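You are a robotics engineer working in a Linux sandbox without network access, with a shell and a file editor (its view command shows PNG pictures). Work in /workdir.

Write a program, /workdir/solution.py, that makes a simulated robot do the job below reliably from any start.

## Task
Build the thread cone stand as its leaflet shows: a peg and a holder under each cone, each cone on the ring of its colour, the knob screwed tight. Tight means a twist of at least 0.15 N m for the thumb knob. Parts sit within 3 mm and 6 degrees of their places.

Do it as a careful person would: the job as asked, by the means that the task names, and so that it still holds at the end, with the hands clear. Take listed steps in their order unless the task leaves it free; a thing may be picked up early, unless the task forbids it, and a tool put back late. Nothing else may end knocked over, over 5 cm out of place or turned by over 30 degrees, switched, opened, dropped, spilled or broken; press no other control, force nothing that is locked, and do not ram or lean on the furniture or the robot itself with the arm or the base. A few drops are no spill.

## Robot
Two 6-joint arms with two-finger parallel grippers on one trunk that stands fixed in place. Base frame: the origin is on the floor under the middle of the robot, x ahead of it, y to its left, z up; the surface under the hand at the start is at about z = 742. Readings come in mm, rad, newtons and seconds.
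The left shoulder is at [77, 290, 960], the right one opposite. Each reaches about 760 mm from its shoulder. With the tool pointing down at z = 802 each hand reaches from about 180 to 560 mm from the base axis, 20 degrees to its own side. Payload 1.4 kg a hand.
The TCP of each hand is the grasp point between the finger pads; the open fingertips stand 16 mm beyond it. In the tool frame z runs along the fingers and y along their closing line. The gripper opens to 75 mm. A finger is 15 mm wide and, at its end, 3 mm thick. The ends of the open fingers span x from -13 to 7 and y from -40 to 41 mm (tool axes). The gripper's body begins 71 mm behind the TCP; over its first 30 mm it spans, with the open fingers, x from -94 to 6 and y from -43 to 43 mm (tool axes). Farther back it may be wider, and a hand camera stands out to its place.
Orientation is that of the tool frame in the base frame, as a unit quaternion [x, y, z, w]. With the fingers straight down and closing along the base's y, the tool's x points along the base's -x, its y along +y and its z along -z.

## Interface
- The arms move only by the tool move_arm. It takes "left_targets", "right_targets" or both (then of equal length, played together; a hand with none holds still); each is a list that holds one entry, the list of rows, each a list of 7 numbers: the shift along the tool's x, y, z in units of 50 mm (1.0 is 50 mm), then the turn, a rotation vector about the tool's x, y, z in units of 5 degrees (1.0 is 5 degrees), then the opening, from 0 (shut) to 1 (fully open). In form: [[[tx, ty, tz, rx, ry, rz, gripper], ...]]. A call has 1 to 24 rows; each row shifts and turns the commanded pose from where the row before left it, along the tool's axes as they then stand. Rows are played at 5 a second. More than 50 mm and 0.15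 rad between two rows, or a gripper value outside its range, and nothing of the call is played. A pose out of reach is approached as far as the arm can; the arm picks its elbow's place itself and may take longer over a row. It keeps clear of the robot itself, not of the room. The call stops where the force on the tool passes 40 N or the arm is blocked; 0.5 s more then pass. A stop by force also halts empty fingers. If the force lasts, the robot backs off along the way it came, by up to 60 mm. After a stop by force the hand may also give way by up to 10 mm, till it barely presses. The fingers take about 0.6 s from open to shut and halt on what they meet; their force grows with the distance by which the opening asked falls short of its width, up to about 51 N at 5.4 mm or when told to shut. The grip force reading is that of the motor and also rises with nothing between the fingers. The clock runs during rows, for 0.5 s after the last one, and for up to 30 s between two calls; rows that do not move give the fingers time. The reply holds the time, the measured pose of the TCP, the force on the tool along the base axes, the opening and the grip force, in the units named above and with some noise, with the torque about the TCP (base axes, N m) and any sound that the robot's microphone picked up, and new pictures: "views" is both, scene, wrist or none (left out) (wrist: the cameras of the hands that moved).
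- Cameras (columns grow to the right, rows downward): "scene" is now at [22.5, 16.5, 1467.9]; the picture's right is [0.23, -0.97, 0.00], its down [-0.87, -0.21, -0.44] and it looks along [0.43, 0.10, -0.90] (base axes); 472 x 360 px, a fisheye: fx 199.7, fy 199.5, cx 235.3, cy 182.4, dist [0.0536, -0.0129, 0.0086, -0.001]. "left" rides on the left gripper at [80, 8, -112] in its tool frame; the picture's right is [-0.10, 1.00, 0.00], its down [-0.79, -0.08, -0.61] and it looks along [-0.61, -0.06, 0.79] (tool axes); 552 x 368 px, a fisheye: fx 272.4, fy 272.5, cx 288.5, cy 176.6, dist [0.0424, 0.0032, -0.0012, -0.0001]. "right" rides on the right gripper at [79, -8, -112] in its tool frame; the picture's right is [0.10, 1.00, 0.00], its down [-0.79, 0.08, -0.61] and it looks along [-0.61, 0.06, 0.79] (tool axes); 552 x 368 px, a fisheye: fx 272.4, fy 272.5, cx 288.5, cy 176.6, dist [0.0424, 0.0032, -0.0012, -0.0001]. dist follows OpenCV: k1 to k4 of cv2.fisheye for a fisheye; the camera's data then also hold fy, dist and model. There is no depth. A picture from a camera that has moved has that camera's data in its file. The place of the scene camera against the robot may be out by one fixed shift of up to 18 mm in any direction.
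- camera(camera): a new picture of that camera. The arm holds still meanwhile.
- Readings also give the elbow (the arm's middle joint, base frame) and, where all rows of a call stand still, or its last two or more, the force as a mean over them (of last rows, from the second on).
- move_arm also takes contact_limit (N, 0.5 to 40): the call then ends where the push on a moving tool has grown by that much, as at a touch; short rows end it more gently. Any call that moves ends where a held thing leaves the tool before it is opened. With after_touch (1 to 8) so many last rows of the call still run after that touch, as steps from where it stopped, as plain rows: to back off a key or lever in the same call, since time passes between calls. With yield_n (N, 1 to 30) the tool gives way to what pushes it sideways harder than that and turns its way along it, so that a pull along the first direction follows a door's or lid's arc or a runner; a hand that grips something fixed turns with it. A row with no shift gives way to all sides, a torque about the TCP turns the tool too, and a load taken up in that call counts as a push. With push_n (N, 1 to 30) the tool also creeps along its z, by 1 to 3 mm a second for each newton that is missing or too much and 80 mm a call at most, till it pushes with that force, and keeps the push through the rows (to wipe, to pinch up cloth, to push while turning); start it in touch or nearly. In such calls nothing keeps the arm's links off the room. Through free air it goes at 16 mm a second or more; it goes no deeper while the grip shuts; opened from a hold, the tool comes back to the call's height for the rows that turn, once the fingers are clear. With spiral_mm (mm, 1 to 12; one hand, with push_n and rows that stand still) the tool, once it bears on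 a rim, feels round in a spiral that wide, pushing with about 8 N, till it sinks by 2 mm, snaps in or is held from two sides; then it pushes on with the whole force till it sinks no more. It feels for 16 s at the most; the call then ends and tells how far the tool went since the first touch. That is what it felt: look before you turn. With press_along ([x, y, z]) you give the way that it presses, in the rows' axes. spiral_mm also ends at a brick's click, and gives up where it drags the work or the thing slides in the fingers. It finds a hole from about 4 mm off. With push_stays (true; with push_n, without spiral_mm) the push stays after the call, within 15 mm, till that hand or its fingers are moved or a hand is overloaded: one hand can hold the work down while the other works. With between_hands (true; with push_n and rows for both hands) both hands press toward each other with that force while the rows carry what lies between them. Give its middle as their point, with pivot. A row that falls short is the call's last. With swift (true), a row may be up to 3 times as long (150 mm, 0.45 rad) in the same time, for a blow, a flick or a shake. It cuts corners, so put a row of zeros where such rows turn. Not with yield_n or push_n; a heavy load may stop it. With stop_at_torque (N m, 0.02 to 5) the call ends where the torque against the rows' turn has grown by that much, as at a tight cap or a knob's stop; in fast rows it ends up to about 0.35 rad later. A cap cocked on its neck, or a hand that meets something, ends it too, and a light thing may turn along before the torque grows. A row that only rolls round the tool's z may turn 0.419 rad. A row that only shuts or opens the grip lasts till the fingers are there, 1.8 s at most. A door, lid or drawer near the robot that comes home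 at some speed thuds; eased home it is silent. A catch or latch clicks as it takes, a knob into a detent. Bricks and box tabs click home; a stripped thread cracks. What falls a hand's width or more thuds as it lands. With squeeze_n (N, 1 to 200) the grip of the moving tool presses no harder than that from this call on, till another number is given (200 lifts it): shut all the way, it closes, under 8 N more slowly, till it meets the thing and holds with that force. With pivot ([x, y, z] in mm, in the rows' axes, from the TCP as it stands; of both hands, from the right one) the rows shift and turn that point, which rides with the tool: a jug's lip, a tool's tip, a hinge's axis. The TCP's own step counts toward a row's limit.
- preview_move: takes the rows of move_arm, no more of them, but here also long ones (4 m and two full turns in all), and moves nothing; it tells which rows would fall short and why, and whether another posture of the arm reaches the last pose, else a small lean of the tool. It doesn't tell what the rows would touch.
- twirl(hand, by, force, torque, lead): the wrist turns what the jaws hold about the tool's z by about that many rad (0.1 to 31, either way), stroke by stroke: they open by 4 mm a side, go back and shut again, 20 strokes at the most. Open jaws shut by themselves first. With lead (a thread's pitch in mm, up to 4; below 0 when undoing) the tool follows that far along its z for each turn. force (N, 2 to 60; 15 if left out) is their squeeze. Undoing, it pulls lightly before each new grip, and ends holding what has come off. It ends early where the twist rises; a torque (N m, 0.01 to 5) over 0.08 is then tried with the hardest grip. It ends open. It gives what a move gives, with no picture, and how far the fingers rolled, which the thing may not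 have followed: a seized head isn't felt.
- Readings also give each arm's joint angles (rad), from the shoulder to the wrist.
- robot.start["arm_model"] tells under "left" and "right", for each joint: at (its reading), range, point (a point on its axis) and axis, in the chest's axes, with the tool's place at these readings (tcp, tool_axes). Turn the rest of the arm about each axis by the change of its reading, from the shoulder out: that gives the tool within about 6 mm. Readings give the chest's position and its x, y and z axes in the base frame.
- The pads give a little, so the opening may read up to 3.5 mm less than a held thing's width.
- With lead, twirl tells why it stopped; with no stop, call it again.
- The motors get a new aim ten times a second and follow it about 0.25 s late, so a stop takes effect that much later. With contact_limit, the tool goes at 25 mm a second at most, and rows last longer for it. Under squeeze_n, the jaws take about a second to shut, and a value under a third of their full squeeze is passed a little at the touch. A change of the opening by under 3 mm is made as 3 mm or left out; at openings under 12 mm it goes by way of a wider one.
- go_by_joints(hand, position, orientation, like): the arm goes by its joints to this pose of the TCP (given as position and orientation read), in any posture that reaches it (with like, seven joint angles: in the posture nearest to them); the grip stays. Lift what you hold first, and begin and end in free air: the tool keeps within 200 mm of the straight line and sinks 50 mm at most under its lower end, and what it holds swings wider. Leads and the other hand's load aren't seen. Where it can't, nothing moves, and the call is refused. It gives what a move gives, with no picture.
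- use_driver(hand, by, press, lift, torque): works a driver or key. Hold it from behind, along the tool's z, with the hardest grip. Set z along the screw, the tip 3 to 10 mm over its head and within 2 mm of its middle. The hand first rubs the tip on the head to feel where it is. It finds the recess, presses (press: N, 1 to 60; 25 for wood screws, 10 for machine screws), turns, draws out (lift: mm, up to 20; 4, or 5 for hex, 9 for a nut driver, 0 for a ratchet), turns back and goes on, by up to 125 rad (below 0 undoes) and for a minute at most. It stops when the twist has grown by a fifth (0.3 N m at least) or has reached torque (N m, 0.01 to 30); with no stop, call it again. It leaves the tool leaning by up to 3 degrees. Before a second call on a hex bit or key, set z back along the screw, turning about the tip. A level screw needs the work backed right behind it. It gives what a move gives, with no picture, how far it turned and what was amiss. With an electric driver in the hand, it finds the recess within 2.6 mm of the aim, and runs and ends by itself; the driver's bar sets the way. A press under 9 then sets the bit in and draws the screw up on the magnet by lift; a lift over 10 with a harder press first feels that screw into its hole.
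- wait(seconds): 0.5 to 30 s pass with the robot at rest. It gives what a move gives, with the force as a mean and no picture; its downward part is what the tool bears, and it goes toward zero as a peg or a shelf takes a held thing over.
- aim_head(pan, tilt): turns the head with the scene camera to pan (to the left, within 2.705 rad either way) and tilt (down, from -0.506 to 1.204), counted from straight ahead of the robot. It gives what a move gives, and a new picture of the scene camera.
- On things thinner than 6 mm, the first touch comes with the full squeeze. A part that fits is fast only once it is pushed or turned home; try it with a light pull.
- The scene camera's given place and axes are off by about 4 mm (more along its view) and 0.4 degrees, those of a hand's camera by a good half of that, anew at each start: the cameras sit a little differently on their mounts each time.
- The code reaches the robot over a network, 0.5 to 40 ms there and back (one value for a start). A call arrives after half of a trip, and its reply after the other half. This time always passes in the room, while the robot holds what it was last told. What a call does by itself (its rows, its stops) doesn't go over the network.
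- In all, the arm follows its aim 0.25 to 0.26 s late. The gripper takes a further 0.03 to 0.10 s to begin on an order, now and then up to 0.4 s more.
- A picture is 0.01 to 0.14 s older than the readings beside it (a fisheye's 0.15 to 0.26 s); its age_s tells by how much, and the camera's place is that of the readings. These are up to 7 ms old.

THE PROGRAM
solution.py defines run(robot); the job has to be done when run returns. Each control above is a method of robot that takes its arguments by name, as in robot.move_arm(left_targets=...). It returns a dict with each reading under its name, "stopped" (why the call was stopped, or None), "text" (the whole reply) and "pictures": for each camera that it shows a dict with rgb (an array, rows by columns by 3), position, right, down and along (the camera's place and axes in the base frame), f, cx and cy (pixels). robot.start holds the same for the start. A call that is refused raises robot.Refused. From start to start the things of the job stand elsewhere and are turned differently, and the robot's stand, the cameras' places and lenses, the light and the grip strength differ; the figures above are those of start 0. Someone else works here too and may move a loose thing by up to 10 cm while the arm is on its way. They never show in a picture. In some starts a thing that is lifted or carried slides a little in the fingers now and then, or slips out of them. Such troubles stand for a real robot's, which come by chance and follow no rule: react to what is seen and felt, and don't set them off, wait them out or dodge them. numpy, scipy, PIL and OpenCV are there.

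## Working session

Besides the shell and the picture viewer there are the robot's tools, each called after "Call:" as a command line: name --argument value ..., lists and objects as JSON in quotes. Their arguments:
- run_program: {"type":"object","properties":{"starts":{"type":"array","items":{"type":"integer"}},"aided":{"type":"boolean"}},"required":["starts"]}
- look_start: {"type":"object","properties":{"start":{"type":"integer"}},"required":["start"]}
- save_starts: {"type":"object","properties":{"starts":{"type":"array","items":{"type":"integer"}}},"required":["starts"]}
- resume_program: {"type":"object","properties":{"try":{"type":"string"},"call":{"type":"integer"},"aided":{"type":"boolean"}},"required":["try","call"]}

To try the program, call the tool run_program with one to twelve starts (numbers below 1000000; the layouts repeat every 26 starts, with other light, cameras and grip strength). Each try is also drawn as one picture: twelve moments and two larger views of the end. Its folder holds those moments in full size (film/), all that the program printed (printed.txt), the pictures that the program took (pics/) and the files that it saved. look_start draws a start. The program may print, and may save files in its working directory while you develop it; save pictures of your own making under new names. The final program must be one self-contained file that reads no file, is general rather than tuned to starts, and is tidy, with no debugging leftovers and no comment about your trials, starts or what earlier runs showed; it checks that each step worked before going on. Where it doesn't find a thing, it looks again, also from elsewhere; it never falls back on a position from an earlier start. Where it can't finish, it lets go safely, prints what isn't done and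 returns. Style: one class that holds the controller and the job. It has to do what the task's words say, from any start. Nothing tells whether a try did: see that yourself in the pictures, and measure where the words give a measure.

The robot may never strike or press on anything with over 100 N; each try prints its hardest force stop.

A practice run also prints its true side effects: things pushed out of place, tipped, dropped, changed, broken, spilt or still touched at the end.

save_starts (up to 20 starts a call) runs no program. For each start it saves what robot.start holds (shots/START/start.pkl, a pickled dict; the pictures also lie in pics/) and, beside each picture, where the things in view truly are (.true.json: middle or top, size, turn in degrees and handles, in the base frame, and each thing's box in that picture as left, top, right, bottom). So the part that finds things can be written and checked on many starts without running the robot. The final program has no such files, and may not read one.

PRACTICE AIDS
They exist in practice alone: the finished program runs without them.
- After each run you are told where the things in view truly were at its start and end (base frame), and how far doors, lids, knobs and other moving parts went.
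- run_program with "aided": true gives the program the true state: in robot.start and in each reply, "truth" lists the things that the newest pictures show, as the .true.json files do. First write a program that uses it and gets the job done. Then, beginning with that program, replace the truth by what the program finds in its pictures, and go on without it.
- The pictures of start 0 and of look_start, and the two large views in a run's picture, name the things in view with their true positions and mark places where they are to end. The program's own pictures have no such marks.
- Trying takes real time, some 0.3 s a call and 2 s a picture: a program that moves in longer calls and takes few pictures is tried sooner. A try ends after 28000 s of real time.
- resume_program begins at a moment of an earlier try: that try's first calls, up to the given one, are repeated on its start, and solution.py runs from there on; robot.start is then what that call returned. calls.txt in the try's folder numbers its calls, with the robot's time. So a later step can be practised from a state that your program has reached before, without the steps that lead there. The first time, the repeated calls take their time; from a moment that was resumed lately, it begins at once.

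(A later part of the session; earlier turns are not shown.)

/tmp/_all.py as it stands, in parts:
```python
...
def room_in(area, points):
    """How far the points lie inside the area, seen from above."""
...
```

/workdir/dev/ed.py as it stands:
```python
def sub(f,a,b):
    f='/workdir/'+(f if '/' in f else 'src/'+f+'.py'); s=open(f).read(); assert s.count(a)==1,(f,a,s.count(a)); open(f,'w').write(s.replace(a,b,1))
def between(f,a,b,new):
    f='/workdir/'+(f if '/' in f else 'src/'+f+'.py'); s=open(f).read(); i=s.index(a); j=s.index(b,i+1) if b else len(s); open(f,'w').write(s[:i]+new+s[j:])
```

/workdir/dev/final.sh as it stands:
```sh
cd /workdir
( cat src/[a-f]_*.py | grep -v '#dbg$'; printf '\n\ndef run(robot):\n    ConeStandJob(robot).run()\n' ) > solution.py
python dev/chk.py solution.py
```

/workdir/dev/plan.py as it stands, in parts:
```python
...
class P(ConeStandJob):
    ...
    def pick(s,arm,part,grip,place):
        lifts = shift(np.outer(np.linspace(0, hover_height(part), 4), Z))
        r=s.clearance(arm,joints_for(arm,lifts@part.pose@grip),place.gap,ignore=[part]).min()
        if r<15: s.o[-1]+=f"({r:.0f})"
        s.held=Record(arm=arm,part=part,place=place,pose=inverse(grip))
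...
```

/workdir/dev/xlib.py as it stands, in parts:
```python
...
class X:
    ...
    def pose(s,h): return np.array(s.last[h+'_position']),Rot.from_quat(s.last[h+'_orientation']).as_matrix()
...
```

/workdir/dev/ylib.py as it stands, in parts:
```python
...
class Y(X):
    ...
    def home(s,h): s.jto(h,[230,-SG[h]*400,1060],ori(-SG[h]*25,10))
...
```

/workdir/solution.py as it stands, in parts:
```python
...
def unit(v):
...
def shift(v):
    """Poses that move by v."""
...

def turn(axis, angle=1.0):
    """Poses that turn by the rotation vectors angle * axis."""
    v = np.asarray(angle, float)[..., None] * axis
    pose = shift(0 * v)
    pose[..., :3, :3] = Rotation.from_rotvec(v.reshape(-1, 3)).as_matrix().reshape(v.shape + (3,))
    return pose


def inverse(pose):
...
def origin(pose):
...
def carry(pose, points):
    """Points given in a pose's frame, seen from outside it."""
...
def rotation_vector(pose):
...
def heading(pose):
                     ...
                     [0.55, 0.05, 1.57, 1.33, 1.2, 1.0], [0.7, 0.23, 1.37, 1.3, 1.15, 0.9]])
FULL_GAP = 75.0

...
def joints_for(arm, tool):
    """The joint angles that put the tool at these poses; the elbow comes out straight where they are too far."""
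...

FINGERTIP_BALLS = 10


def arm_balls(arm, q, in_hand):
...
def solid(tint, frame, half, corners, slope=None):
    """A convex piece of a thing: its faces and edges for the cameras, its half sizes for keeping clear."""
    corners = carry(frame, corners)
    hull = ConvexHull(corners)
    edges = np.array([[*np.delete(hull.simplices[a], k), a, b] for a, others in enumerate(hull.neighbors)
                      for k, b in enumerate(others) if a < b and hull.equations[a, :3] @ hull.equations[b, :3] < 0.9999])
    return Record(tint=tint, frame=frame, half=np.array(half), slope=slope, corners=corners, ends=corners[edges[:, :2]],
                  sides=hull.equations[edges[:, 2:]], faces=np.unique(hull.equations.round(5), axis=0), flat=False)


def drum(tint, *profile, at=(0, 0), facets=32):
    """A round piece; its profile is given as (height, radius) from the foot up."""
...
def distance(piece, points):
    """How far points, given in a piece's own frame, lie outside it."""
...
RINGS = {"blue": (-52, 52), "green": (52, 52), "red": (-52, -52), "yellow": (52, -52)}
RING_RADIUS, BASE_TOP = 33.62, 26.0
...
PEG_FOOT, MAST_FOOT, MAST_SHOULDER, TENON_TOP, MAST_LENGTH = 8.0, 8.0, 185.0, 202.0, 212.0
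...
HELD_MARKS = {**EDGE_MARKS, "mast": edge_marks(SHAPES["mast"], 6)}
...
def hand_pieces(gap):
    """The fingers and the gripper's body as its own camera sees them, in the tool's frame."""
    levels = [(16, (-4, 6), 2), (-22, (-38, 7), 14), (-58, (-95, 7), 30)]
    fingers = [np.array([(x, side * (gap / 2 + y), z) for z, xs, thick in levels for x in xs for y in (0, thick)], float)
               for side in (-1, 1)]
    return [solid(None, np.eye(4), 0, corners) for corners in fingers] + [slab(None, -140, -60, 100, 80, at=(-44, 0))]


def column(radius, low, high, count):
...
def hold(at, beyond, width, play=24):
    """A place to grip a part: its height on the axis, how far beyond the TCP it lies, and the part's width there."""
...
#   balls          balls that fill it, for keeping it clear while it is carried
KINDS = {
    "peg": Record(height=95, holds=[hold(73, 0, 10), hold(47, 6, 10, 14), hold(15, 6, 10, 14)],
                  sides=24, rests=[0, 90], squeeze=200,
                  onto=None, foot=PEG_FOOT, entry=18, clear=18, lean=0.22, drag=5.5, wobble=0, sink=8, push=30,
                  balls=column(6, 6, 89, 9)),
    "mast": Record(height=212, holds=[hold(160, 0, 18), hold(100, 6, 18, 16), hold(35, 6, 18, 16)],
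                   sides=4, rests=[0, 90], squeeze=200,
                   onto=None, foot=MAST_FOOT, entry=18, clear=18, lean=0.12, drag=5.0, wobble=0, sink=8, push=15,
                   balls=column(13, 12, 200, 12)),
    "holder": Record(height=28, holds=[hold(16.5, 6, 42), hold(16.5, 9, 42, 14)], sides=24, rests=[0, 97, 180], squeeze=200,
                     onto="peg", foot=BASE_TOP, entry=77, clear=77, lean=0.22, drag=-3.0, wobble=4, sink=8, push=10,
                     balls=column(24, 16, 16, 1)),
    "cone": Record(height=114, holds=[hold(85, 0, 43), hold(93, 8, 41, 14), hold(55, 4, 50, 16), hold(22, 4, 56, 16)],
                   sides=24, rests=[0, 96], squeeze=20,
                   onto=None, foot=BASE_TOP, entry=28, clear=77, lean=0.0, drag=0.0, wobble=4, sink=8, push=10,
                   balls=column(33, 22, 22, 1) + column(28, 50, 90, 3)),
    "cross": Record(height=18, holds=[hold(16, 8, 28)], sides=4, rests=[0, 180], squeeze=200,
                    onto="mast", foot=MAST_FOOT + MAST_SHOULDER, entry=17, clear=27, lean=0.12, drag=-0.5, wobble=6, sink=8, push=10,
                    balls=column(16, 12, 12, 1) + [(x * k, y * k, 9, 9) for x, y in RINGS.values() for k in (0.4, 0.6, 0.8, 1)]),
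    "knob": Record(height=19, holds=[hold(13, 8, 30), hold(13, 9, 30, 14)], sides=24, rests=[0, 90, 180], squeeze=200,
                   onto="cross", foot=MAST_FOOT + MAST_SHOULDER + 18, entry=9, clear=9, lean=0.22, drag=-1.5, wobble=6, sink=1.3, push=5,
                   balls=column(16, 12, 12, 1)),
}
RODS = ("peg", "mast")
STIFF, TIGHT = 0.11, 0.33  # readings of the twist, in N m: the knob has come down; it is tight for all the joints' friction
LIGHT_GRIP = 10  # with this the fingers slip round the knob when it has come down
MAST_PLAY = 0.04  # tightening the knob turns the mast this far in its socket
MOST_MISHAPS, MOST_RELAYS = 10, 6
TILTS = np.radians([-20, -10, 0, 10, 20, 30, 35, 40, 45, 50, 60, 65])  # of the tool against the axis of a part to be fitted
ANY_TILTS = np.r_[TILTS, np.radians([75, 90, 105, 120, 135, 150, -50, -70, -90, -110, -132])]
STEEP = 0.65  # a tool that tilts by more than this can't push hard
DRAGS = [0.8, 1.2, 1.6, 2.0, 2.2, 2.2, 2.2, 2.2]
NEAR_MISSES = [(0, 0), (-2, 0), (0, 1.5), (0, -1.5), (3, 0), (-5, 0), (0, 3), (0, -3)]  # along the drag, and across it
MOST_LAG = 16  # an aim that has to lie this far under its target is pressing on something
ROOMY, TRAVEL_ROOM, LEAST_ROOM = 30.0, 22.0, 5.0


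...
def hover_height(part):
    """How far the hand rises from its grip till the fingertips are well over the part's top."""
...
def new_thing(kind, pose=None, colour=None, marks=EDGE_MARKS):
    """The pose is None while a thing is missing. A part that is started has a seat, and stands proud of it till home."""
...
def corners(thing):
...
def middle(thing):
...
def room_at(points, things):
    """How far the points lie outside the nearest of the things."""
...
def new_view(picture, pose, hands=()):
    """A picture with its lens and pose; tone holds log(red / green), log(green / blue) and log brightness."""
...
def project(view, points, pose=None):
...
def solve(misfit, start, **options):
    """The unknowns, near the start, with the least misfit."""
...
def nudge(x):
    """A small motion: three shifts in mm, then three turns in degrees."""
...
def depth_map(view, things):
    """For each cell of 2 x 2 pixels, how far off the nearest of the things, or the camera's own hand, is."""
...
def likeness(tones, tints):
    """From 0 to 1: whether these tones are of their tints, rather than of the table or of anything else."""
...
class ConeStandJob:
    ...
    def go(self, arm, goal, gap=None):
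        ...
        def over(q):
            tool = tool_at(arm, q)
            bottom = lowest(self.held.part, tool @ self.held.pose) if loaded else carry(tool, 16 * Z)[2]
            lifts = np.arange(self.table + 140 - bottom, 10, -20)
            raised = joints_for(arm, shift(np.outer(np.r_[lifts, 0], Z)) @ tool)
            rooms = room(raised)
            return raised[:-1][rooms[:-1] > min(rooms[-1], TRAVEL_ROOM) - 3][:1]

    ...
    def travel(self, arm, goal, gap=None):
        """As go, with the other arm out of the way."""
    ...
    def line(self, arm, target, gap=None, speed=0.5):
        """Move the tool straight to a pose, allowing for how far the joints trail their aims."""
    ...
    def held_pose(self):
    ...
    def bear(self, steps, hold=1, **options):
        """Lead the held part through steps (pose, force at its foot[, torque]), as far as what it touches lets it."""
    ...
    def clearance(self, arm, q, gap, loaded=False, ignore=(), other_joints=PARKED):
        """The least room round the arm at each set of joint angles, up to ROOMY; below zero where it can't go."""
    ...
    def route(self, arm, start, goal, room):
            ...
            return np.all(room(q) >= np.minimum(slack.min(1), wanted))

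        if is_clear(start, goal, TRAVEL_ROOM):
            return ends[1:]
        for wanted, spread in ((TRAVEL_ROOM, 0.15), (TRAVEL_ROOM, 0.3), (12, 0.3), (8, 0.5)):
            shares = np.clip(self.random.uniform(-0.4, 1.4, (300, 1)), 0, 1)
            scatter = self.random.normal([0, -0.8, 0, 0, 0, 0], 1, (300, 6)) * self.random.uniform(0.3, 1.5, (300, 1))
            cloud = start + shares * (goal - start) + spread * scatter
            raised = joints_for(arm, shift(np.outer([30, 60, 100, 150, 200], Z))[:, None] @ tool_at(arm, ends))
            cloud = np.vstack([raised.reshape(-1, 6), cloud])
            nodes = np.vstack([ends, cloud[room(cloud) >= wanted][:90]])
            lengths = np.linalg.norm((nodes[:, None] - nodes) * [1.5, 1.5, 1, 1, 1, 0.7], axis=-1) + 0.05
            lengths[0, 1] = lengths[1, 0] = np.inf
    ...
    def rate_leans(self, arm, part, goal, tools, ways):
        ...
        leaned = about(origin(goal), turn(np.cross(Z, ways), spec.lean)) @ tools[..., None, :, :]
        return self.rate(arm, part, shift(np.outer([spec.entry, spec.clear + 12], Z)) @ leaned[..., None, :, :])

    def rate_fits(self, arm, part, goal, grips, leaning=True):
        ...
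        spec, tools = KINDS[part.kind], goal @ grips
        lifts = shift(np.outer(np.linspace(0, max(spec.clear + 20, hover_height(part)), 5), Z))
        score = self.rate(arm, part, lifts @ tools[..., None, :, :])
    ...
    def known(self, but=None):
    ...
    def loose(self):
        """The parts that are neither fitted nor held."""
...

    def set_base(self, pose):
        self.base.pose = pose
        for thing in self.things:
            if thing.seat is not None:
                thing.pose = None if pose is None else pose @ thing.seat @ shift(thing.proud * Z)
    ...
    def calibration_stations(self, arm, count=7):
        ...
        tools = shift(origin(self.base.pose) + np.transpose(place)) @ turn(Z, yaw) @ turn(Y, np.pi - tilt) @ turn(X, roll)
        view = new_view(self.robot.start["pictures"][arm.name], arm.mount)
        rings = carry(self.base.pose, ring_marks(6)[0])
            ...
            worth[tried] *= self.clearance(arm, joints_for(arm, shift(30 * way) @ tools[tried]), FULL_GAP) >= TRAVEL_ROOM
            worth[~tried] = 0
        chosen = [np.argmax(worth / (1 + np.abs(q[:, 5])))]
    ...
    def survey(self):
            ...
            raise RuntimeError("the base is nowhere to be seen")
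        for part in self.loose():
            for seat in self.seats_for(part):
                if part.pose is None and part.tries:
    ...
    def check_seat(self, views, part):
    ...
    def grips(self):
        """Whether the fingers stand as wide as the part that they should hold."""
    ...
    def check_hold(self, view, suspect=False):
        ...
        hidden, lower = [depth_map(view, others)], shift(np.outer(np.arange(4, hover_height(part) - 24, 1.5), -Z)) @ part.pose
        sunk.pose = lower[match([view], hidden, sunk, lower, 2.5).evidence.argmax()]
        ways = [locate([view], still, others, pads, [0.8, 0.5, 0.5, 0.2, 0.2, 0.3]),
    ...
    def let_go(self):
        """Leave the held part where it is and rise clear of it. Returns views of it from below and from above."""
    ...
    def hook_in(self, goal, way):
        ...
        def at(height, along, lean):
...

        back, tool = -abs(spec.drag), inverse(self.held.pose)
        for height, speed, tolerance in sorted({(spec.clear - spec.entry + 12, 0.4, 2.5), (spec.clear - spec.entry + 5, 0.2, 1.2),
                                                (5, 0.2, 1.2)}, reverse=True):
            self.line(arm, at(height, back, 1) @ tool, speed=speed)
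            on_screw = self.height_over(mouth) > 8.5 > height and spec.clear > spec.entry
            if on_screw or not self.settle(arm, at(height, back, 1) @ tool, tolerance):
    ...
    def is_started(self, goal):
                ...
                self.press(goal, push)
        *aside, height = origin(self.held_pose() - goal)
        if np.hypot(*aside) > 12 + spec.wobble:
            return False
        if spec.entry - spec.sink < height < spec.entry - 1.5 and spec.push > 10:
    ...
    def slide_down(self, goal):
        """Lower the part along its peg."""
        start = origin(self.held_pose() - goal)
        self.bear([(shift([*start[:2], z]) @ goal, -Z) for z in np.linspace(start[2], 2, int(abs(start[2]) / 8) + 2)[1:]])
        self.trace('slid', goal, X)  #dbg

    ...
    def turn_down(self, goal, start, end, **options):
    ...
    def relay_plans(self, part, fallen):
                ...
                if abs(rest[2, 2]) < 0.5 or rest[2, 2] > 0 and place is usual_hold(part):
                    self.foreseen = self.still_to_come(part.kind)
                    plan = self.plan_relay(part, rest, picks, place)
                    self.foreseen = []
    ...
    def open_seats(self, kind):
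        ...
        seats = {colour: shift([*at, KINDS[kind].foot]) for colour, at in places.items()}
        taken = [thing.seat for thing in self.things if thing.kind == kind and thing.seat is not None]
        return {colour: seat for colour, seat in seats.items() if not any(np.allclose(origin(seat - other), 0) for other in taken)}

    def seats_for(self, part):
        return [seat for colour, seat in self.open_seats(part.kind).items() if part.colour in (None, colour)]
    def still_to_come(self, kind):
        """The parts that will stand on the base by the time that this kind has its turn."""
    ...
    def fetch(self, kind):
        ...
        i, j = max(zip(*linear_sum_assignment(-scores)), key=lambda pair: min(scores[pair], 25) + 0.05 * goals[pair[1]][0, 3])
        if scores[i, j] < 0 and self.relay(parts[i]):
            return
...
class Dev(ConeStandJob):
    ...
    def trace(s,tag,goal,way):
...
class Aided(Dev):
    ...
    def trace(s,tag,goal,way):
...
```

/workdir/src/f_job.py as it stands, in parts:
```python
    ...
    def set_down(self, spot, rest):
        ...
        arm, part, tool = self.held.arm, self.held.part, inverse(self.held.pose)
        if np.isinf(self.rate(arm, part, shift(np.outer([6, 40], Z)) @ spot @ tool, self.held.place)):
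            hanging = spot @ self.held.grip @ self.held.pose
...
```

```bash
cd /workdir; sh dev/final.sh; wc solution.py; awk 'length>120{print FILENAME":"FNR": "$0}' src/*.py | grep -v '#dbg$'; cat dev/chk.py; python -m pyflakes solution.py 2>&1 | head
```

```text
 1776 12066 98735 solution.py
src/a_geom.py:78: LOOKOUTS = np.array([[-0.25, 0.2, 1.25, 1.33, 1.7, -1.7], [0.35, 0.27, 1.37, 1.35, 1.95, -1.75], [0.2, 0.15, 1.4, 1.35, 1.35, -0.05],
src/b_parts.py:10:                       for k, b in enumerate(others) if a < b and hull.equations[a, :3] @ hull.equations[b, :3] < 0.9999])
src/b_parts.py:74:     "cone": [drum("thread", (7.8, 28.0), (11, 28.9), (94, 20.3), (103.5, 18)), drum("white", (103.5, 12.2), (114, 10.6))],
src/b_parts.py:91:     fingers = [np.array([(x, side * (gap / 2 + y), z) for z, xs, thick in levels for x in xs for y in (0, thick)], float)
src/b_parts.py:129:     "holder": Record(height=28, holds=[hold(16.5, 6, 42), hold(16.5, 9, 42, 14)], sides=24, rests=[0, 97, 180], squeeze=200,
src/b_parts.py:137:                     onto="mast", foot=MAST_FOOT + MAST_SHOULDER, entry=17, clear=27, lean=0.12, drag=-0.5, wobble=6, sink=8, push=10,
src/b_parts.py:138:                     balls=column(16, 12, 12, 1) + [(x * k, y * k, 9, 9) for x, y in RINGS.values() for k in (0.4, 0.6, 0.8, 1)]),
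src/b_parts.py:140:                    onto="cross", foot=MAST_FOOT + MAST_SHOULDER + 18, entry=9, clear=9, lean=0.22, drag=-1.5, wobble=6, sink=1.3, push=5,
src/b_parts.py:144: STIFF, TIGHT = 0.11, 0.33  # readings of the twist, in N m: the knob has come down; it is tight for all the joints' friction
src/b_parts.py:148: TILTS = np.radians([-20, -10, 0, 10, 20, 30, 35, 40, 45, 50, 60, 65])  # of the tool against the axis of a part to be fitted
src/b_parts.py:185:     """The pose is None while a thing is missing. A part that is started has a seat, and stands proud of it till home."""
src/c_vision.py:113:             return np.r_[0.5 * x, ((project(view, points[seen], nudge(x * spreads) @ expected) - found) * across).sum(1)]
src/c_vision.py:116:         x = solve(misfit, np.r_[origin(so_far), np.degrees(rotation_vector(so_far))] / spreads, loss="cauchy", f_scale=0.5)
src/c_vision.py:212:                   tints=tints, weight=weights[mark], depth=np.array([piece.half.min() for piece in thing.pieces])[pieces[mark]])
src/c_vision.py:230:         borne_out = likeness(inside, line.tints) * np.minimum((((inside - outside) / [0.13, 0.13, 0.35]) ** 2).sum(1), 1)
src/c_vision.py:234:     return Record(score=borne_out.sum(0) / (0.9 * in_sight.sum(0) + 0.1 * whole.max(0)), shown=(in_sight / whole).max(0),
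src/c_vision.py:257:     pixels = project(view, line.points[:, None] + np.outer(line.pixel, steps)[..., None] * line.outward[:, None], view.pose[None])
src/c_vision.py:334:         return np.r_[x, (carry(errors, targets) - targets).ravel() / 0.55, np.degrees(rotation_vector(errors)).ravel() / 0.12]
src/d_motion.py:202:                     room[near] = np.minimum(room[near], distance(piece, carry(inverse(frame), middles[near])) - radii[near])
src/d_motion.py:209:         for ball, radius in zip(*arm_balls(self.other(arm), other_joints, np.array([(-20, 0, -40, 85), (10, 0, -125, 100)]))):
src/e_see.py:47:         shares = [match([view], [depth_map(view, self.known(thing))], thing, thing.pose[None]).shown[0] for view in views]
src/e_see.py:60:         seeds = [(likeness(view.tone[::2, ::2], TINTS[tint]) > 0.6) & np.isinf(depth_map(view, alike)) for view in views]
src/e_see.py:66:                 blobs = [cells & on_table(level - 400 * X * (thing is self.leaflet)) for cells, level in zip(seeds, levels)]
src/e_see.py:77:         return (room_at(middle(part), self.known()) > np.ptp(corners(part), axis=0).min() / 2 - 2 - 8 * (part.kind == "cone")
src/e_see.py:119:         """The camera's pose in the base's frame, where the base may seem so far off, and the share of its rings seen."""
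src/e_see.py:130:         *place, yaw, tilt, roll = self.random.uniform([-230, -330, 130, -2.2, -0.3, -0.6], [130, 330, 300, 2.2, 0.7, 0.6],
src/e_see.py:132:         tools = shift(origin(self.base.pose) + np.transpose(place)) @ turn(Z, yaw) @ turn(Y, np.pi - tilt) @ turn(X, roll)
src/e_see.py:140:         worth = shown ** 3 * np.minimum(unit(away)[:, 2], 0.8) / np.maximum(np.linalg.norm(away, axis=1), 280) * (q[:, 2] > 0.9)
src/e_see.py:143:             worth[tried] *= self.clearance(arm, joints_for(arm, shift(30 * way) @ tools[tried]), FULL_GAP) >= TRAVEL_ROOM
src/e_see.py:271:         pads = tool @ shift(self.held.place.beyond * Z) @ turn(Y, np.arctan2(self.held.pose[0, 2], self.held.pose[2, 2]))
src/e_see.py:272:         others, still, sunk = self.known(part), *(new_thing(part.kind, part.pose, part.colour, HELD_MARKS) for _ in range(2))
src/e_see.py:273:         hidden, lower = [depth_map(view, others)], shift(np.outer(np.arange(4, hover_height(part) - 24, 1.5), -Z)) @ part.pose
src/f_job.py:53:             if thing.kind == KINDS[kind].onto and thing.seat is not None and np.allclose(origin(thing.seat - seat)[:2], 0):
src/f_job.py:73:         self.travel(arm, joints_for(arm, shift((spec.clear + 22) * Z) @ self.base.pose @ seats[best] @ inverse(self.held.pose)))
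src/f_job.py:91:         for height, speed, tolerance in sorted({(spec.clear - spec.entry + 12, 0.4, 2.5), (spec.clear - spec.entry + 5, 0.2, 1.2),
src/f_job.py:108:             self.bear([(at(-1, along, 1), force * draw + (aside + side) * across - 2 * Z) for side in (0, 0.7, -0.7, 0)])
src/f_job.py:130:         stopped = self.bear([(here, force * (0.1 * rock - Z)) for rock, force in zip(rocks, np.linspace(push - 3, push, 7))])
src/f_job.py:177:         self.bear([(shift([*start[:2], z]) @ goal, -Z) for z in np.linspace(start[2], 2, int(abs(start[2]) / 8) + 2)[1:]])
src/f_job.py:214:         part.home = self.check_seat(self.let_go(), part) and (felt_home or KINDS[part.kind].push == 10) and part.proud < 4
src/f_job.py:234:                 options.append((scores[first] + 5 * count - 10 * abs(tilt - 0.2) - 30 * (tilt > STEEP), arm, grips[first]))
src/f_job.py:277:                 self.turn_down(goal, angle, heading(inverse(goal) @ self.held_pose()) + MAST_PLAY, squeeze_n=LIGHT_GRIP / 3)
src/f_job.py:312:         room = (np.minimum(room_at(middles, self.known(part)), room_in(self.worktop, middles) + 35) - balls[:, 3]).min(1)
src/f_job.py:328:             onward = max(np.minimum(self.rate_picks(arm, part, spot)[0].max(1), fit).max() for arm, fit in zip(self.arms, fits))
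src/f_job.py:353:         """Pick a part that can't be fitted from where or how it rests, to set it down better. Returns whether it can."""
src/f_job.py:373:         return {colour: seat for colour, seat in seats.items() if not any(np.allclose(origin(seat - other), 0) for other in taken)}
src/f_job.py:386:             if part.kind not in (*RODS, kind) and part.pose is not None and np.linalg.norm(origin(part.pose - self.base.pose)) < 250:
src/f_job.py:401:         scores = np.array([[-1000 if part.colour not in (None, colour) else plans[i, j].score if (i, j) in plans else -100
src/f_job.py:403:         i, j = max(zip(*linear_sum_assignment(-scores)), key=lambda pair: min(scores[pair], 25) + 0.05 * goals[pair[1]][0, 3])
import ast,builtins,sys,symtable,re
src=open(sys.argv[1]).read(); top=symtable.symtable(src,'s','exec')
defined={s.get_name() for s in top.get_symbols() if s.is_assigned() or s.is_imported() or s.is_namespace()}|set(dir(builtins))
used=set()
def walk(t):
    for s in t.get_symbols():
        if s.is_global() and s.is_referenced():
            used.add(s.get_name())
            if s.get_name() not in defined: print('UNDEFINED',s.get_name(),'in',t.get_name())
    for c in t.get_children(): walk(c)
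walk(top)
tree=ast.parse(src)
have={n.name for n in ast.walk(tree) if isinstance(n,ast.FunctionDef)}|{n.attr for n in ast.walk(tree) if isinstance(n,ast.Attribute) and isinstance(n.ctx,ast.Store)}|{n.arg for n in ast.walk(tree) if isinstance(n,ast.keyword)}
for n in ast.walk(tree):
    if isinstance(n,ast.Attribute) and isinstance(n.value,ast.Name) and n.value.id in('self','spec','part','arm','found','thing') and n.attr not in have: print('NO ATTRIBUTE',n.attr,n.lineno)
for n in ast.walk(tree):
    if isinstance(n,ast.FunctionDef) and len(re.findall(r'\b'+n.name+r'\b',src))<2 and n.name not in('load','__getattr__','__init__'): print('unused',n.name)
for n in defined-set(dir(builtins))-used-{'run'}: print('unused',n)
python3.13: No module named pyflakes
```

```bash
cd /workdir; cat > /tmp/e.py <<'E'
exec(open('/workdir/dev/ed.py').read())
between('a_geom',"LOOKOUTS =","FULL_GAP =",'''LOOKOUTS = np.array([[-0.25, 0.20, 1.25, 1.33, 1.70, -1.70],
                     [0.35, 0.27, 1.37, 1.35, 1.95, -1.75],
                     [0.20, 0.15, 1.40, 1.35, 1.35, -0.05],
                     [0.55, 0.05, 1.57, 1.33, 1.20, 1.00],
                     [0.70, 0.23, 1.37, 1.30, 1.15, 0.90]])
''')
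between('b_parts',"    edges = np.array([[*np.delete","    return Record(tint",'''    normals = hull.equations[:, :3]
    edges = np.array([[*np.delete(hull.simplices[a], k), a, b] for a, others in enumerate(hull.neighbors)
                      for k, b in enumerate(others) if a < b and normals[a] @ normals[b] < 0.9999])
''')
sub('b_parts','''(103.5, 18)), drum("white"''','''(103.5, 18)),
             drum("white"''')
between('b_parts',"    fingers = [np.array","    return [solid(None",'''    fingers = [[(x, side * (gap / 2 + y), z) for z, xs, thick in levels for x in xs for y in (0, thick)]
               for side in (-1, 1)]
''')
between('b_parts',"KINDS = {","LIGHT_GRIP =",'''KINDS = {
    "peg": Record(
        height=95, holds=[hold(73, 0, 10), hold(47, 6, 10, 14), hold(15, 6, 10, 14)],
        sides=24, rests=[0, 90], squeeze=200, onto=None, foot=PEG_FOOT,
        entry=18, clear=18, lean=0.22, drag=5.5, wobble=0, sink=8, push=30,
        balls=column(6, 6, 89, 9)),
    "mast": Record(
        height=212, holds=[hold(160, 0, 18), hold(100, 6, 18, 16), hold(35, 6, 18, 16)],
        sides=4, rests=[0, 90], squeeze=200, onto=None, foot=MAST_FOOT,
        entry=18, clear=18, lean=0.12, drag=5.0, wobble=0, sink=8, push=15,
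        balls=column(13, 12, 200, 12)),
    "holder": Record(
        height=28, holds=[hold(16.5, 6, 42), hold(16.5, 9, 42, 14)],
        sides=24, rests=[0, 97, 180], squeeze=200, onto="peg", foot=BASE_TOP,
        entry=77, clear=77, lean=0.22, drag=-3.0, wobble=4, sink=8, push=10,
        balls=column(24, 16, 16, 1)),
    "cone": Record(
        height=114, holds=[hold(85, 0, 43), hold(93, 8, 41, 14), hold(55, 4, 50, 16), hold(22, 4, 56, 16)],
        sides=24, rests=[0, 96], squeeze=20, onto=None, foot=BASE_TOP,
        entry=28, clear=77, lean=0.0, drag=0.0, wobble=4, sink=8, push=10,
        balls=column(33, 22, 22, 1) + column(28, 50, 90, 3)),
    "cross": Record(
        height=18, holds=[hold(16, 8, 28)],
        sides=4, rests=[0, 180], squeeze=200, onto="mast", foot=MAST_FOOT + MAST_SHOULDER,
        entry=17, clear=27, lean=0.12, drag=-0.5, wobble=6, sink=8, push=10,
        balls=column(16, 12, 12, 1) + [(x * k, y * k, 9, 9) for x, y in RINGS.values() for k in (0.4, 0.6, 0.8, 1)]),
    "knob": Record(
        height=19, holds=[hold(13, 8, 30), hold(13, 9, 30, 14)],
        sides=24, rests=[0, 90, 180], squeeze=200, onto="cross", foot=MAST_FOOT + MAST_SHOULDER + 18,
        entry=9, clear=9, lean=0.22, drag=-1.5, wobble=6, sink=1.3, push=5,
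        balls=column(16, 12, 12, 1)),
}
RODS = ("peg", "mast")
STIFF = 0.11  # the twist's reading, in N m, when the knob has come down
TIGHT = 0.33  # the reading at which it is tight, whatever the joints' friction adds
''')
sub('b_parts',"65])  # of the tool against the axis of a part to be fitted","65])  # of the tool against a part's axis")
sub('b_parts',"A part that is started has a seat, and stands proud of it till home.","A started part has a seat, and stands proud of it till home.")
sub('c_vision',"""            return np.r_[0.5 * x, ((project(view, points[seen], nudge(x * spreads) @ expected) - found) * across).sum(1)]
""","""            gaps = project(view, points[seen], nudge(x * spreads) @ expected) - found
            return np.r_[0.5 * x, (gaps * across).sum(1)]
""")
sub('c_vision',"""        x = solve(misfit, np.r_[origin(so_far), np.degrees(rotation_vector(so_far))] / spreads, loss="cauchy", f_scale=0.5)
""","""        start = np.r_[origin(so_far), np.degrees(rotation_vector(so_far))] / spreads
        x = solve(misfit, start, loss="cauchy", f_scale=0.5)
""")
sub('c_vision',"tints=tints, weight=weights[mark], depth=","tints=tints, weight=weights[mark],\n                  depth=")
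sub('c_vision',"""        borne_out = likeness(inside, line.tints) * np.minimum((((inside - outside) / [0.13, 0.13, 0.35]) ** 2).sum(1), 1)
""","""        contrast = (((inside - outside) / [0.13, 0.13, 0.35]) ** 2).sum(1)
        borne_out = likeness(inside, line.tints) * np.minimum(contrast, 1)
""")
sub('c_vision',"0.1 * whole.max(0)), shown=","0.1 * whole.max(0)),\n                  shown=")
sub('c_vision',"""    pixels = project(view, line.points[:, None] + np.outer(line.pixel, steps)[..., None] * line.outward[:, None], view.pose[None])
""","""    crossings = line.points[:, None] + np.outer(line.pixel, steps)[..., None] * line.outward[:, None]
    pixels = project(view, crossings, view.pose[None])
""")
sub('c_vision',"ravel() / 0.55, np.degrees","ravel() / 0.55,\n                     np.degrees")
sub('d_motion',"""                    room[near] = np.minimum(room[near], distance(piece, carry(inverse(frame), middles[near])) - radii[near])
""","""                    gaps = distance(piece, carry(inverse(frame), middles[near])) - radii[near]
                    room[near] = np.minimum(room[near], gaps)
""")
sub('d_motion',"other_joints, np.array([(-20, 0, -40, 85), (10, 0, -125, 100)]))):","other_joints, WHOLE_HAND)):")
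sub('a_geom',"FINGERTIP_BALLS = 10\n","FINGERTIP_BALLS = 10\nWHOLE_HAND = np.array([(-20, 0, -40, 85), (10, 0, -125, 100)])\n")
sub('e_see',"thing.pose[None]).shown[0] for view in views]","thing.pose[None]).shown[0]\n                  for view in views]")
sub('e_see',"np.isinf(depth_map(view, alike)) for view in views]","np.isinf(depth_map(view, alike))\n                 for view in views]")
sub('e_see',"(thing is self.leaflet)) for cells, level","(thing is self.leaflet))\n                         for cells, level")
sub('e_see',"""        return (room_at(middle(part), self.known()) > np.ptp(corners(part), axis=0).min() / 2 - 2 - 8 * (part.kind == "cone")
""","""        needed = np.ptp(corners(part), axis=0).min() / 2 - (10 if part.kind == "cone" else 2)
        return (room_at(middle(part), self.known()) > needed
""")
sub('e_see',"The camera's pose in the base's frame, where the base may seem so far off, and the share of its rings seen.","The camera's pose in the frame of the base, which may seem so far off, and the share of its rings seen.")
between('e_see',"        *place, yaw, tilt, roll","        view = new_view(self.robot.start",'''        *place, yaw, tilt, roll = self.random.uniform([-230, -330, 130, -2.2, -0.3, -0.6],
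                                                      [130, 330, 300, 2.2, 0.7, 0.6], (8000, 6)).T
        axes = turn(Z, yaw) @ turn(Y, np.pi - tilt) @ turn(X, roll)
        tools = shift(origin(self.base.pose) + np.transpose(place)) @ axes
''')
between('e_see',"        worth = shown ** 3","            worth[~tried]",'''        worth = shown ** 3 * np.minimum(unit(away)[:, 2], 0.8) / np.maximum(np.linalg.norm(away, axis=1), 280)
        worth[q[:, 2] <= 0.9] = 0
        for way in (0 * Z, X, -X, Y, -Y):
            tried = worth > 0.3 * worth.max()
            beside = joints_for(arm, shift(30 * way) @ tools[tried])
            worth[tried] *= self.clearance(arm, beside, FULL_GAP) >= TRAVEL_ROOM
''')
between('e_see',"        pads = tool @ shift","        sunk.pose =",'''        tilt = np.arctan2(self.held.pose[0, 2], self.held.pose[2, 2])
        pads, others = tool @ shift(self.held.place.beyond * Z) @ turn(Y, tilt), self.known(part)
        still, sunk = (new_thing(part.kind, part.pose, part.colour, HELD_MARKS) for _ in range(2))
        hidden, lower = [depth_map(view, others)], rises(-np.arange(4, hover_height(part) - 24, 1.5)) @ part.pose
''')
sub('a_geom','''def turn(axis''','''def rises(heights):
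    """Poses that move up by each of these heights."""
    return shift(np.outer(heights, Z))


def turn(axis''')
sub('d_motion',"shift(np.outer(np.r_[lifts, 0], Z))","rises(np.r_[lifts, 0])")
sub('d_motion',"shift(np.outer([30, 60, 100, 150, 200], Z))","rises([30, 60, 100, 150, 200])")
sub('d_motion',"shift(np.outer(np.linspace(0, hover_height(part), 4), Z))","rises(np.linspace(0, hover_height(part), 4))")
sub('d_motion',"shift(np.outer([spec.entry, spec.clear + 12], Z))","rises([spec.entry, spec.clear + 12])")
sub('d_motion',"shift(np.outer(np.linspace(0, max(spec.clear + 20, hover_height(part)), 5), Z))","rises(np.linspace(0, max(spec.clear + 20, hover_height(part)), 5))")
sub('f_job',"shift(np.outer([6, 40], Z))","rises([6, 40])")
between('f_job',"        for thing in self.things:\n            if thing.kind == KINDS[kind].onto","                foot =",'''        for thing in self.fitted(KINDS[kind].onto):
            if np.allclose(origin(thing.seat - seat)[:2], 0):
''')
sub('e_see','''    def set_base(self, pose):''','''    def fitted(self, kind):
        return [thing for thing in self.things if thing.kind == kind and thing.seat is not None]

    def set_base(self, pose):''')
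sub('f_job',"""        self.travel(arm, joints_for(arm, shift((spec.clear + 22) * Z) @ self.base.pose @ seats[best] @ inverse(self.held.pose)))
""","""        above = shift((spec.clear + 22) * Z) @ self.base.pose @ seats[best]
        self.travel(arm, joints_for(arm, above @ inverse(self.held.pose)))
""")
between('f_job',"        back, tool = -abs","            self.line(arm, at(height",'''        back, tool, over = -abs(spec.drag), inverse(self.held.pose), spec.clear - spec.entry
        for height, speed, tolerance in sorted({(over + 12, 0.4, 2.5), (over + 5, 0.2, 1.2), (5, 0.2, 1.2)})[::-1]:
''')
sub('f_job',"> 8.5 > height and spec.clear > spec.entry","> 8.5 > height and over > 0")
sub('f_job',"across - 2 * Z) for side in","across - 2 * Z)\n                       for side in")
sub('f_job',"""        stopped = self.bear([(here, force * (0.1 * rock - Z)) for rock, force in zip(rocks, np.linspace(push - 3, push, 7))])
""","""        forces = np.linspace(push - 3, push, 7)[:, None] * (0.1 * rocks - Z)
        stopped = self.bear([(here, force) for force in forces])
""")
between('f_job',"        start = origin(self.held_pose() - goal)\n        self.bear([(shift([*start","        self.trace('slid'",'''        *aside, height = origin(self.held_pose() - goal)
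        self.bear([(shift([*aside, z]) @ goal, -Z) for z in np.linspace(height, 2, int(abs(height) / 8) + 2)[1:]])
''')
sub('f_job',"""        part.home = self.check_seat(self.let_go(), part) and (felt_home or KINDS[part.kind].push == 10) and part.proud < 4
""","""        seated = self.check_seat(self.let_go(), part)
        part.home = seated and (felt_home or KINDS[part.kind].push == 10) and part.proud < 4
""")
sub('f_job',"""                options.append((scores[first] + 5 * count - 10 * abs(tilt - 0.2) - 30 * (tilt > STEEP), arm, grips[first]))
""","""                score = scores[first] + 5 * count - 10 * abs(tilt - 0.2) - 30 * (tilt > STEEP)
                options.append((score, arm, grips[first]))
""")
sub('f_job',"""                self.turn_down(goal, angle, heading(inverse(goal) @ self.held_pose()) + MAST_PLAY, squeeze_n=LIGHT_GRIP / 3)
""","""                reached = heading(inverse(goal) @ self.held_pose())
                self.turn_down(goal, angle, reached + MAST_PLAY, squeeze_n=LIGHT_GRIP / 3)
""")
sub('f_job',"""        room = (np.minimum(room_at(middles, self.known(part)), room_in(self.worktop, middles) + 35) - balls[:, 3]).min(1)
""","""        room = np.minimum(room_at(middles, self.known(part)), room_in(self.worktop, middles) + 35)
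        room = (room - balls[:, 3]).min(1)
""")
sub('f_job',"[0].max(1), fit).max() for arm, fit in","[0].max(1), fit).max()\n                         for arm, fit in")
sub('f_job',"Pick a part that can't be fitted from where or how it rests, to set it down better. Returns whether it can.","Pick a part that can't be fitted as it rests, to set it down better. Returns whether that can be done.")
between('f_job',"        taken = [thing.seat","    def seats_for",'''        return {colour: seat for colour, seat in seats.items()
                if not any(np.allclose(origin(seat - part.seat), 0) for part in self.fitted(kind))}

''')
between('f_job',"        for part in self.loose():\n            if part.kind not in (*RODS","                self.foreseen = self.still_to_come(part.kind)\n                then",'''        for part in [thing for thing in self.loose() if thing.kind not in (*RODS, kind) and thing.pose is not None]:
            if np.linalg.norm(origin(part.pose - self.base.pose)) < 250:
''')
between('f_job',"        scores = np.array([[-1000","        if scores[i, j] < 0 and self.relay",'''        scores = np.full((len(parts), len(seats)), -100.0)
        for pair, plan in plans.items():
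            scores[pair] = plan.score
        scores[np.array([[part.colour not in (None, colour) for colour in seats] for part in parts])] = -1000
        i, j = max(zip(*linear_sum_assignment(-scores)),
                   key=lambda pair: min(scores[pair], 25) + 0.05 * goals[pair[1]][0, 3])
''')
E
python /tmp/e.py; sh dev/final.sh; awk 'length>120{print FNR": "$0}' solution.py; grep -n 'note\|trace\|dbg\|\.error\|truth' solution.py; python dev/plan.py "[12,5]" pass & python dev/plan.py "[7,11]" pass; wait
```

```text
1326:        """Whether a part shows at a seat, home or as proud as it was felt to be. If it does, note how it stands."""
12 peL30 peL20 peL50 FL10/32 peL10 maL30 hoL45 hoR45 hoL45 hoR45[-57] coL50 coR35 coR65 coR60 crL30 knL30 FL30/67
7 RELAY-kno0(12) peL20 peL0 peL10 peL50 FL10/33 maL20 hoR40 hoL40 hoL-20(14) hoL45 coR10 coR20 coR35 coR0 crR20 knR20 FR35/75
5 RELAY-hol0(8) peL35 peL50(9) FR10/33 peL35 peL30 maL45 hoR20 hoR45 hoL40 hoL45 coR20 coR10 coR35 coR35 crR10 knR20 FR20/78
11 RELAY-hol0(12) peL0 peL50 FR10/33 peL0 peL10 maL20 hoL45 hoR45 hoL45 hoR40 coR20 coR10 coR10 coR35 crR-20 knL20 FL30/76
```

Call:
run_program --starts '[208,209,210,211,212,213]'

```text
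start 208: the program ran to its end; ended at 1077 s after 575 calls; force stops 0; side effects: none; picture: runs/042_start208/film.png
truly, at the start (base frame, mm): cone stand base middle [362.0, 84.0, 755.0], turned -97.0 degrees; spool peg middle [369.0, 467.0, 795.0], turned -80.0 degrees; cone holder middle [269.0, 301.0, 756.0], turned -167.0 degrees; red thread cone middle [519.0, -235.0, 799.0], turned 61.0 degrees; spool peg middle [378.0, 417.0, 795.0], turned -80.0 degrees; cone holder middle [210.0, 400.0, 756.0], turned 34.0 degrees; yellow thread cone middle [380.0, -95.0, 799.0], turned -81.0 degrees; spool peg middle [388.0, 368.0, 795.0], turned -80.0 degrees; cone holder middle [260.0, -116.0, 756.0], turned -171.0 degrees; green thread cone middle [712.0, -79.0, 799.0], turned -104.0 degrees; spool peg middle [397.0, 319.0, 795.0], turned -80.0 degrees; cone holder middle [488.0, 326.0, 756.0], turned 90.0 degrees; blue thread cone middle [522.0, -133.0, 799.0], turned -25.0 degrees; square mast middle [406.0, 270.0, 854.0], turned -80.0 degrees; thread guide cross middle [355.0, -245.0, 751.0], turned -42.0 degrees; thumb knob middle [507.0, 261.0, 751.0], turned -138.0 degrees
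truly, at the end (base frame, mm): cone stand base middle [362.0, 84.0, 755.0], turned -97.0 degrees; red thread cone middle [315.0, 141.0, 825.0], turned 56.0 degrees; cone holder middle [304.0, 38.0, 782.0], turned -83.0 degrees; yellow thread cone middle [303.0, 37.0, 825.0], turned -60.0 degrees; spool peg middle [304.0, 38.0, 797.0], turned -142.0 degrees; green thread cone middle [406.0, 26.0, 825.0], turned -7.0 degrees; blue thread cone middle [419.0, 130.0, 825.0], turned -87.0 degrees; square mast middle [362.0, 84.0, 856.0], turned -97.0 degrees; thread guide cross middle [362.0, 84.0, 944.0], turned -7.0 degrees; thumb knob middle [362.0, 84.0, 962.0], turned -111.0 degrees; peg holder middle [387.0, 366.0, 755.0], turned -79.0 degrees
The stand is built.

start 209: the program ran to its end; ended at 1322 s after 733 calls; force stops 0; side effects: none; picture: runs/042_start209/film.png
truly, at the start (base frame, mm): cone stand base middle [493.0, -108.0, 750.0], turned 0.0 degrees; spool peg middle [536.0, 248.0, 791.0], turned -102.0 degrees; cone holder middle [301.0, 113.0, 751.0], turned -100.0 degrees; red thread cone middle [478.0, -281.0, 794.0], turned 29.0 degrees; spool peg middle [526.0, 199.0, 791.0], turned -102.0 degrees; cone holder middle [274.0, -45.0, 751.0], turned -104.0 degrees; yellow thread cone middle [283.0, -241.0, 794.0], turned 38.0 degrees; spool peg middle [515.0, 150.0, 791.0], turned -102.0 degrees; cone holder middle [275.0, -119.0, 751.0], turned -177.0 degrees; green thread cone middle [489.0, -406.0, 794.0], turned -101.0 degrees; spool peg middle [505.0, 101.0, 791.0], turned -102.0 degrees; cone holder middle [623.0, 80.0, 751.0], turned 85.0 degrees; blue thread cone middle [375.0, -504.0, 794.0], turned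 -40.0 degrees; square mast middle [495.0, 52.0, 849.0], turned -102.0 degrees; thread guide cross middle [305.0, -378.0, 746.0], turned -180.0 degrees; thumb knob middle [494.0, 318.0, 747.0], turned 69.0 degrees
truly, at the end (base frame, mm): cone stand base middle [487.0, -107.0, 750.0], turned -3.0 degrees; red thread cone middle [431.0, -156.0, 820.0], turned 72.0 degrees; yellow thread cone middle [534.0, -161.0, 820.0], turned -21.0 degrees; green thread cone middle [540.0, -57.0, 820.0], turned -108.0 degrees; blue thread cone middle [437.0, -51.0, 820.0], turned 77.0 degrees; square mast middle [487.0, -107.0, 851.0], turned 177.0 degrees; thread guide cross middle [487.0, -107.0, 939.0], turned -95.0 degrees; thumb knob middle [487.0, -107.0, 958.0], turned 59.0 degrees
The stand is built.

start 210: the program ran to its end; ended at 1692 s after 940 calls; force stops 0; side effects: none; picture: runs/042_start210/film.png
truly, at the start (base frame, mm): cone stand base middle [511.0, -31.0, 745.0], turned -179.0 degrees; spool peg middle [528.0, 335.0, 785.0], turned -89.0 degrees; cone holder middle [300.0, 184.0, 746.0], turned -1.0 degrees; red thread cone middle [561.0, -337.0, 789.0], turned -94.0 degrees; spool peg middle [529.0, 285.0, 785.0], turned -89.0 degrees; cone holder middle [309.0, 2.0, 746.0], turned 87.0 degrees; yellow thread cone middle [505.0, -196.0, 789.0], turned -163.0 degrees; spool peg middle [530.0, 235.0, 785.0], turned -89.0 degrees; cone holder middle [377.0, 121.0, 746.0], turned 64.0 degrees; green thread cone middle [305.0, -135.0, 789.0], turned 165.0 degrees; spool peg middle [531.0, 185.0, 785.0], turned -89.0 degrees; cone holder middle [650.0, 278.0, 746.0], turned 58.0 degrees; blue thread cone middle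 [448.0, -347.0, 789.0], turned 160.0 degrees; square mast middle [532.0, 135.0, 844.0], turned -89.0 degrees; thread guide cross middle [321.0, -353.0, 741.0], turned -163.0 degrees; thumb knob middle [389.0, 376.0, 741.0], turned 28.0 degrees
truly, at the end (base frame, mm): cone stand base middle [510.0, -31.0, 745.0], turned -179.0 degrees; red thread cone middle [561.0, 23.0, 815.0], turned -50.0 degrees; yellow thread cone middle [456.0, 21.0, 815.0], turned 162.0 degrees; green thread cone middle [459.0, -85.0, 815.0], turned 161.0 degrees; cone holder middle [457.0, 21.0, 772.0], turned 72.0 degrees; blue thread cone middle [562.0, -85.0, 815.0], turned -82.0 degrees; square mast middle [510.0, -31.0, 846.0], turned -89.0 degrees; thread guide cross middle [510.0, -31.0, 934.0], turned -85.0 degrees; thumb knob middle [510.0, -31.0, 952.0], turned -28.0 degrees
Looking again, because the left arm was stopped: stopped in row 5 (left hand): the held thing left the tool; the commanded pose is now the measured one.
Looking again, because the red cone is no longer where it was.
The stand is built.

start 211: the program ran to its end; ended at 1026 s after 581 calls; force stops 0; side effects: none; picture: runs/042_start211/film.png
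truly, at the start (base frame, mm): cone stand base middle [473.0, -258.0, 746.0], turned -102.0 degrees; spool peg middle [528.0, 88.0, 787.0], turned -120.0 degrees; cone holder middle [516.0, 198.0, 747.0], turned 115.0 degrees; red thread cone middle [543.0, -440.0, 790.0], turned 28.0 degrees; spool peg middle [503.0, 44.0, 787.0], turned -120.0 degrees; cone holder middle [322.0, 41.0, 747.0], turned 63.0 degrees; yellow thread cone middle [240.0, -308.0, 790.0], turned 164.0 degrees; spool peg middle [478.0, 1.0, 787.0], turned -120.0 degrees; cone holder middle [316.0, -215.0, 747.0], turned -175.0 degrees; green thread cone middle [443.0, -441.0, 790.0], turned 43.0 degrees; spool peg middle [453.0, -42.0, 787.0], turned -120.0 degrees; cone holder middle [346.0, -57.0, 747.0], turned 171.0 degrees; blue thread cone middle [237.0, -203.0, 790.0], turned 171.0 degrees; square mast middle [428.0, -86.0, 845.0], turned -120.0 degrees; thread guide cross middle [260.0, -507.0, 742.0], turned -19.0 degrees; thumb knob middle [603.0, 48.0, 743.0], turned -55.0 degrees
truly, at the end (base frame, mm): cone stand base middle [472.0, -258.0, 746.0], turned -102.0 degrees; spool peg middle [431.0, -196.0, 789.0], turned -133.0 degrees; cone holder middle [431.0, -196.0, 773.0], turned 67.0 degrees; red thread cone middle [430.0, -196.0, 816.0], turned -131.0 degrees; spool peg middle [532.0, -218.0, 789.0], turned -148.0 degrees; yellow thread cone middle [408.0, -299.0, 816.0], turned 24.0 degrees; cone holder middle [511.0, -320.0, 773.0], turned -161.0 degrees; green thread cone middle [511.0, -320.0, 816.0], turned 42.0 degrees; spool peg middle [409.0, -299.0, 789.0], turned 123.0 degrees; cone holder middle [532.0, -218.0, 773.0], turned 175.0 degrees; blue thread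 cone middle [532.0, -218.0, 816.0], turned 178.0 degrees; square mast middle [471.0, -258.0, 847.0], turned 168.0 degrees; thread guide cross middle [471.0, -258.0, 935.0], turned 79.0 degrees; thumb knob middle [471.0, -258.0, 954.0], turned -51.0 degrees
The stand is built.

start 212: the program ran to its end; ended at 1136 s after 596 calls; force stops 0; side effects: none; picture: runs/042_start212/film.png
truly, at the start (base frame, mm): cone stand base middle [431.0, -35.0, 751.0], turned -83.0 degrees; spool peg middle [406.0, 361.0, 791.0], turned -83.0 degrees; cone holder middle [273.0, 8.0, 752.0], turned 70.0 degrees; red thread cone middle [592.0, -293.0, 795.0], turned 48.0 degrees; spool peg middle [412.0, 312.0, 791.0], turned -83.0 degrees; cone holder middle [306.0, 270.0, 752.0], turned -72.0 degrees; yellow thread cone middle [495.0, -231.0, 795.0], turned -76.0 degrees; spool peg middle [418.0, 262.0, 791.0], turned -83.0 degrees; cone holder middle [561.0, 437.0, 752.0], turned 136.0 degrees; green thread cone middle [370.0, -379.0, 795.0], turned 49.0 degrees; spool peg middle [424.0, 212.0, 791.0], turned -83.0 degrees; cone holder middle [350.0, 144.0, 752.0], turned -15.0 degrees; blue thread cone middle [614.0, -187.0, 795.0], turned -96.0 degrees; square mast middle [430.0, 163.0, 850.0], turned -83.0 degrees; thread guide cross middle [361.0, -247.0, 747.0], turned 81.0 degrees; thumb knob middle [538.0, 221.0, 747.0], turned -160.0 degrees
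truly, at the end (base frame, mm): cone stand base middle [430.0, -34.0, 751.0], turned -83.0 degrees; red thread cone middle [372.0, 13.0, 821.0], turned 7.0 degrees; yellow thread cone middle [382.0, -92.0, 821.0], turned -41.0 degrees; cone holder middle [475.0, 24.0, 778.0], turned 47.0 degrees; green thread cone middle [488.0, -80.0, 821.0], turned -22.0 degrees; spool peg middle [475.0, 25.0, 794.0], turned 135.0 degrees; blue thread cone middle [698.0, -145.0, 762.0], turned -59.0 degrees; square mast middle [430.0, -34.0, 852.0], turned -173.0 degrees; thread guide cross middle [361.0, -247.0, 747.0], turned 81.0 degrees
Looking again, because the right arm was stopped: stopped in row 7 (right hand): the held thing left the tool; the commanded pose is now the measured one.
Looking again, because the blue cone can't be brought to its place.
Looking again, because the blue cone can't be brought to its place.
Looking again, because the blue cone can't be brought to its place.
Looking again, because the blue cone can't be brought to its place.
Looking again, because the blue cone can't be brought to its place.
Looking again, because the blue cone can't be brought to its place.
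Looking again, because the blue cone can't be brought to its place.
Looking again, because the blue cone can't be brought to its place.
Looking again, because the blue cone can't be brought to its place.
Not in place: blue cone, cross, knob

start 213: the program ran to its end; ended at 1118 s after 608 calls; force stops 0; side effects: none; picture: runs/042_start213/film.png
truly, at the start (base frame, mm): cone stand base middle [429.0, -140.0, 744.0], turned 166.0 degrees; spool peg middle [592.0, 228.0, 785.0], turned -103.0 degrees; cone holder middle [635.0, -1.0, 745.0], turned -166.0 degrees; red thread cone middle [530.0, -328.0, 788.0], turned -61.0 degrees; spool peg middle [580.0, 179.0, 785.0], turned -103.0 degrees; cone holder middle [422.0, 119.0, 745.0], turned -177.0 degrees; yellow thread cone middle [570.0, -239.0, 788.0], turned 83.0 degrees; spool peg middle [569.0, 130.0, 785.0], turned -103.0 degrees; cone holder middle [463.0, 236.0, 745.0], turned -68.0 degrees; green thread cone middle [392.0, -543.0, 788.0], turned 93.0 degrees; spool peg middle [557.0, 81.0, 785.0], turned -103.0 degrees; cone holder middle [638.0, 95.0, 745.0], turned -101.0 degrees; blue thread cone middle [254.0, -264.0, 788.0], turned -147.0 degrees; square mast middle [546.0, 33.0, 843.0], turned -103.0 degrees; thread guide cross middle [397.0, -333.0, 740.0], turned 154.0 degrees; thumb knob middle [358.0, 171.0, 741.0], turned 60.0 degrees
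truly, at the end (base frame, mm): cone stand base middle [429.0, -140.0, 744.0], turned 166.0 degrees; spool peg middle [491.0, -103.0, 787.0], turned -74.0 degrees; cone holder middle [491.0, -103.0, 771.0], turned 164.0 degrees; red thread cone middle [491.0, -102.0, 814.0], turned -50.0 degrees; spool peg middle [365.0, -177.0, 787.0], turned -153.0 degrees; cone holder middle [466.0, -203.0, 771.0], turned -131.0 degrees; yellow thread cone middle [390.0, -75.0, 814.0], turned 3.0 degrees; spool peg middle [391.0, -76.0, 787.0], turned 163.0 degrees; cone holder middle [365.0, -178.0, 771.0], turned -61.0 degrees; green thread cone middle [365.0, -177.0, 814.0], turned 166.0 degrees; spool peg middle [466.0, -203.0, 787.0], turned -63.0 degrees; cone holder middle [390.0, -76.0, 771.0], turned -123.0 degrees; blue thread cone middle [465.0, -202.0, 814.0], turned -135.0 degrees; square mast middle [429.0, -140.0, 845.0], turned -105.0 degrees; thread guide cross middle [429.0, -140.0, 933.0], turned 165.0 degrees; thumb knob middle [429.0, -140.0, 952.0], turned 75.0 degrees
The stand is built.
```

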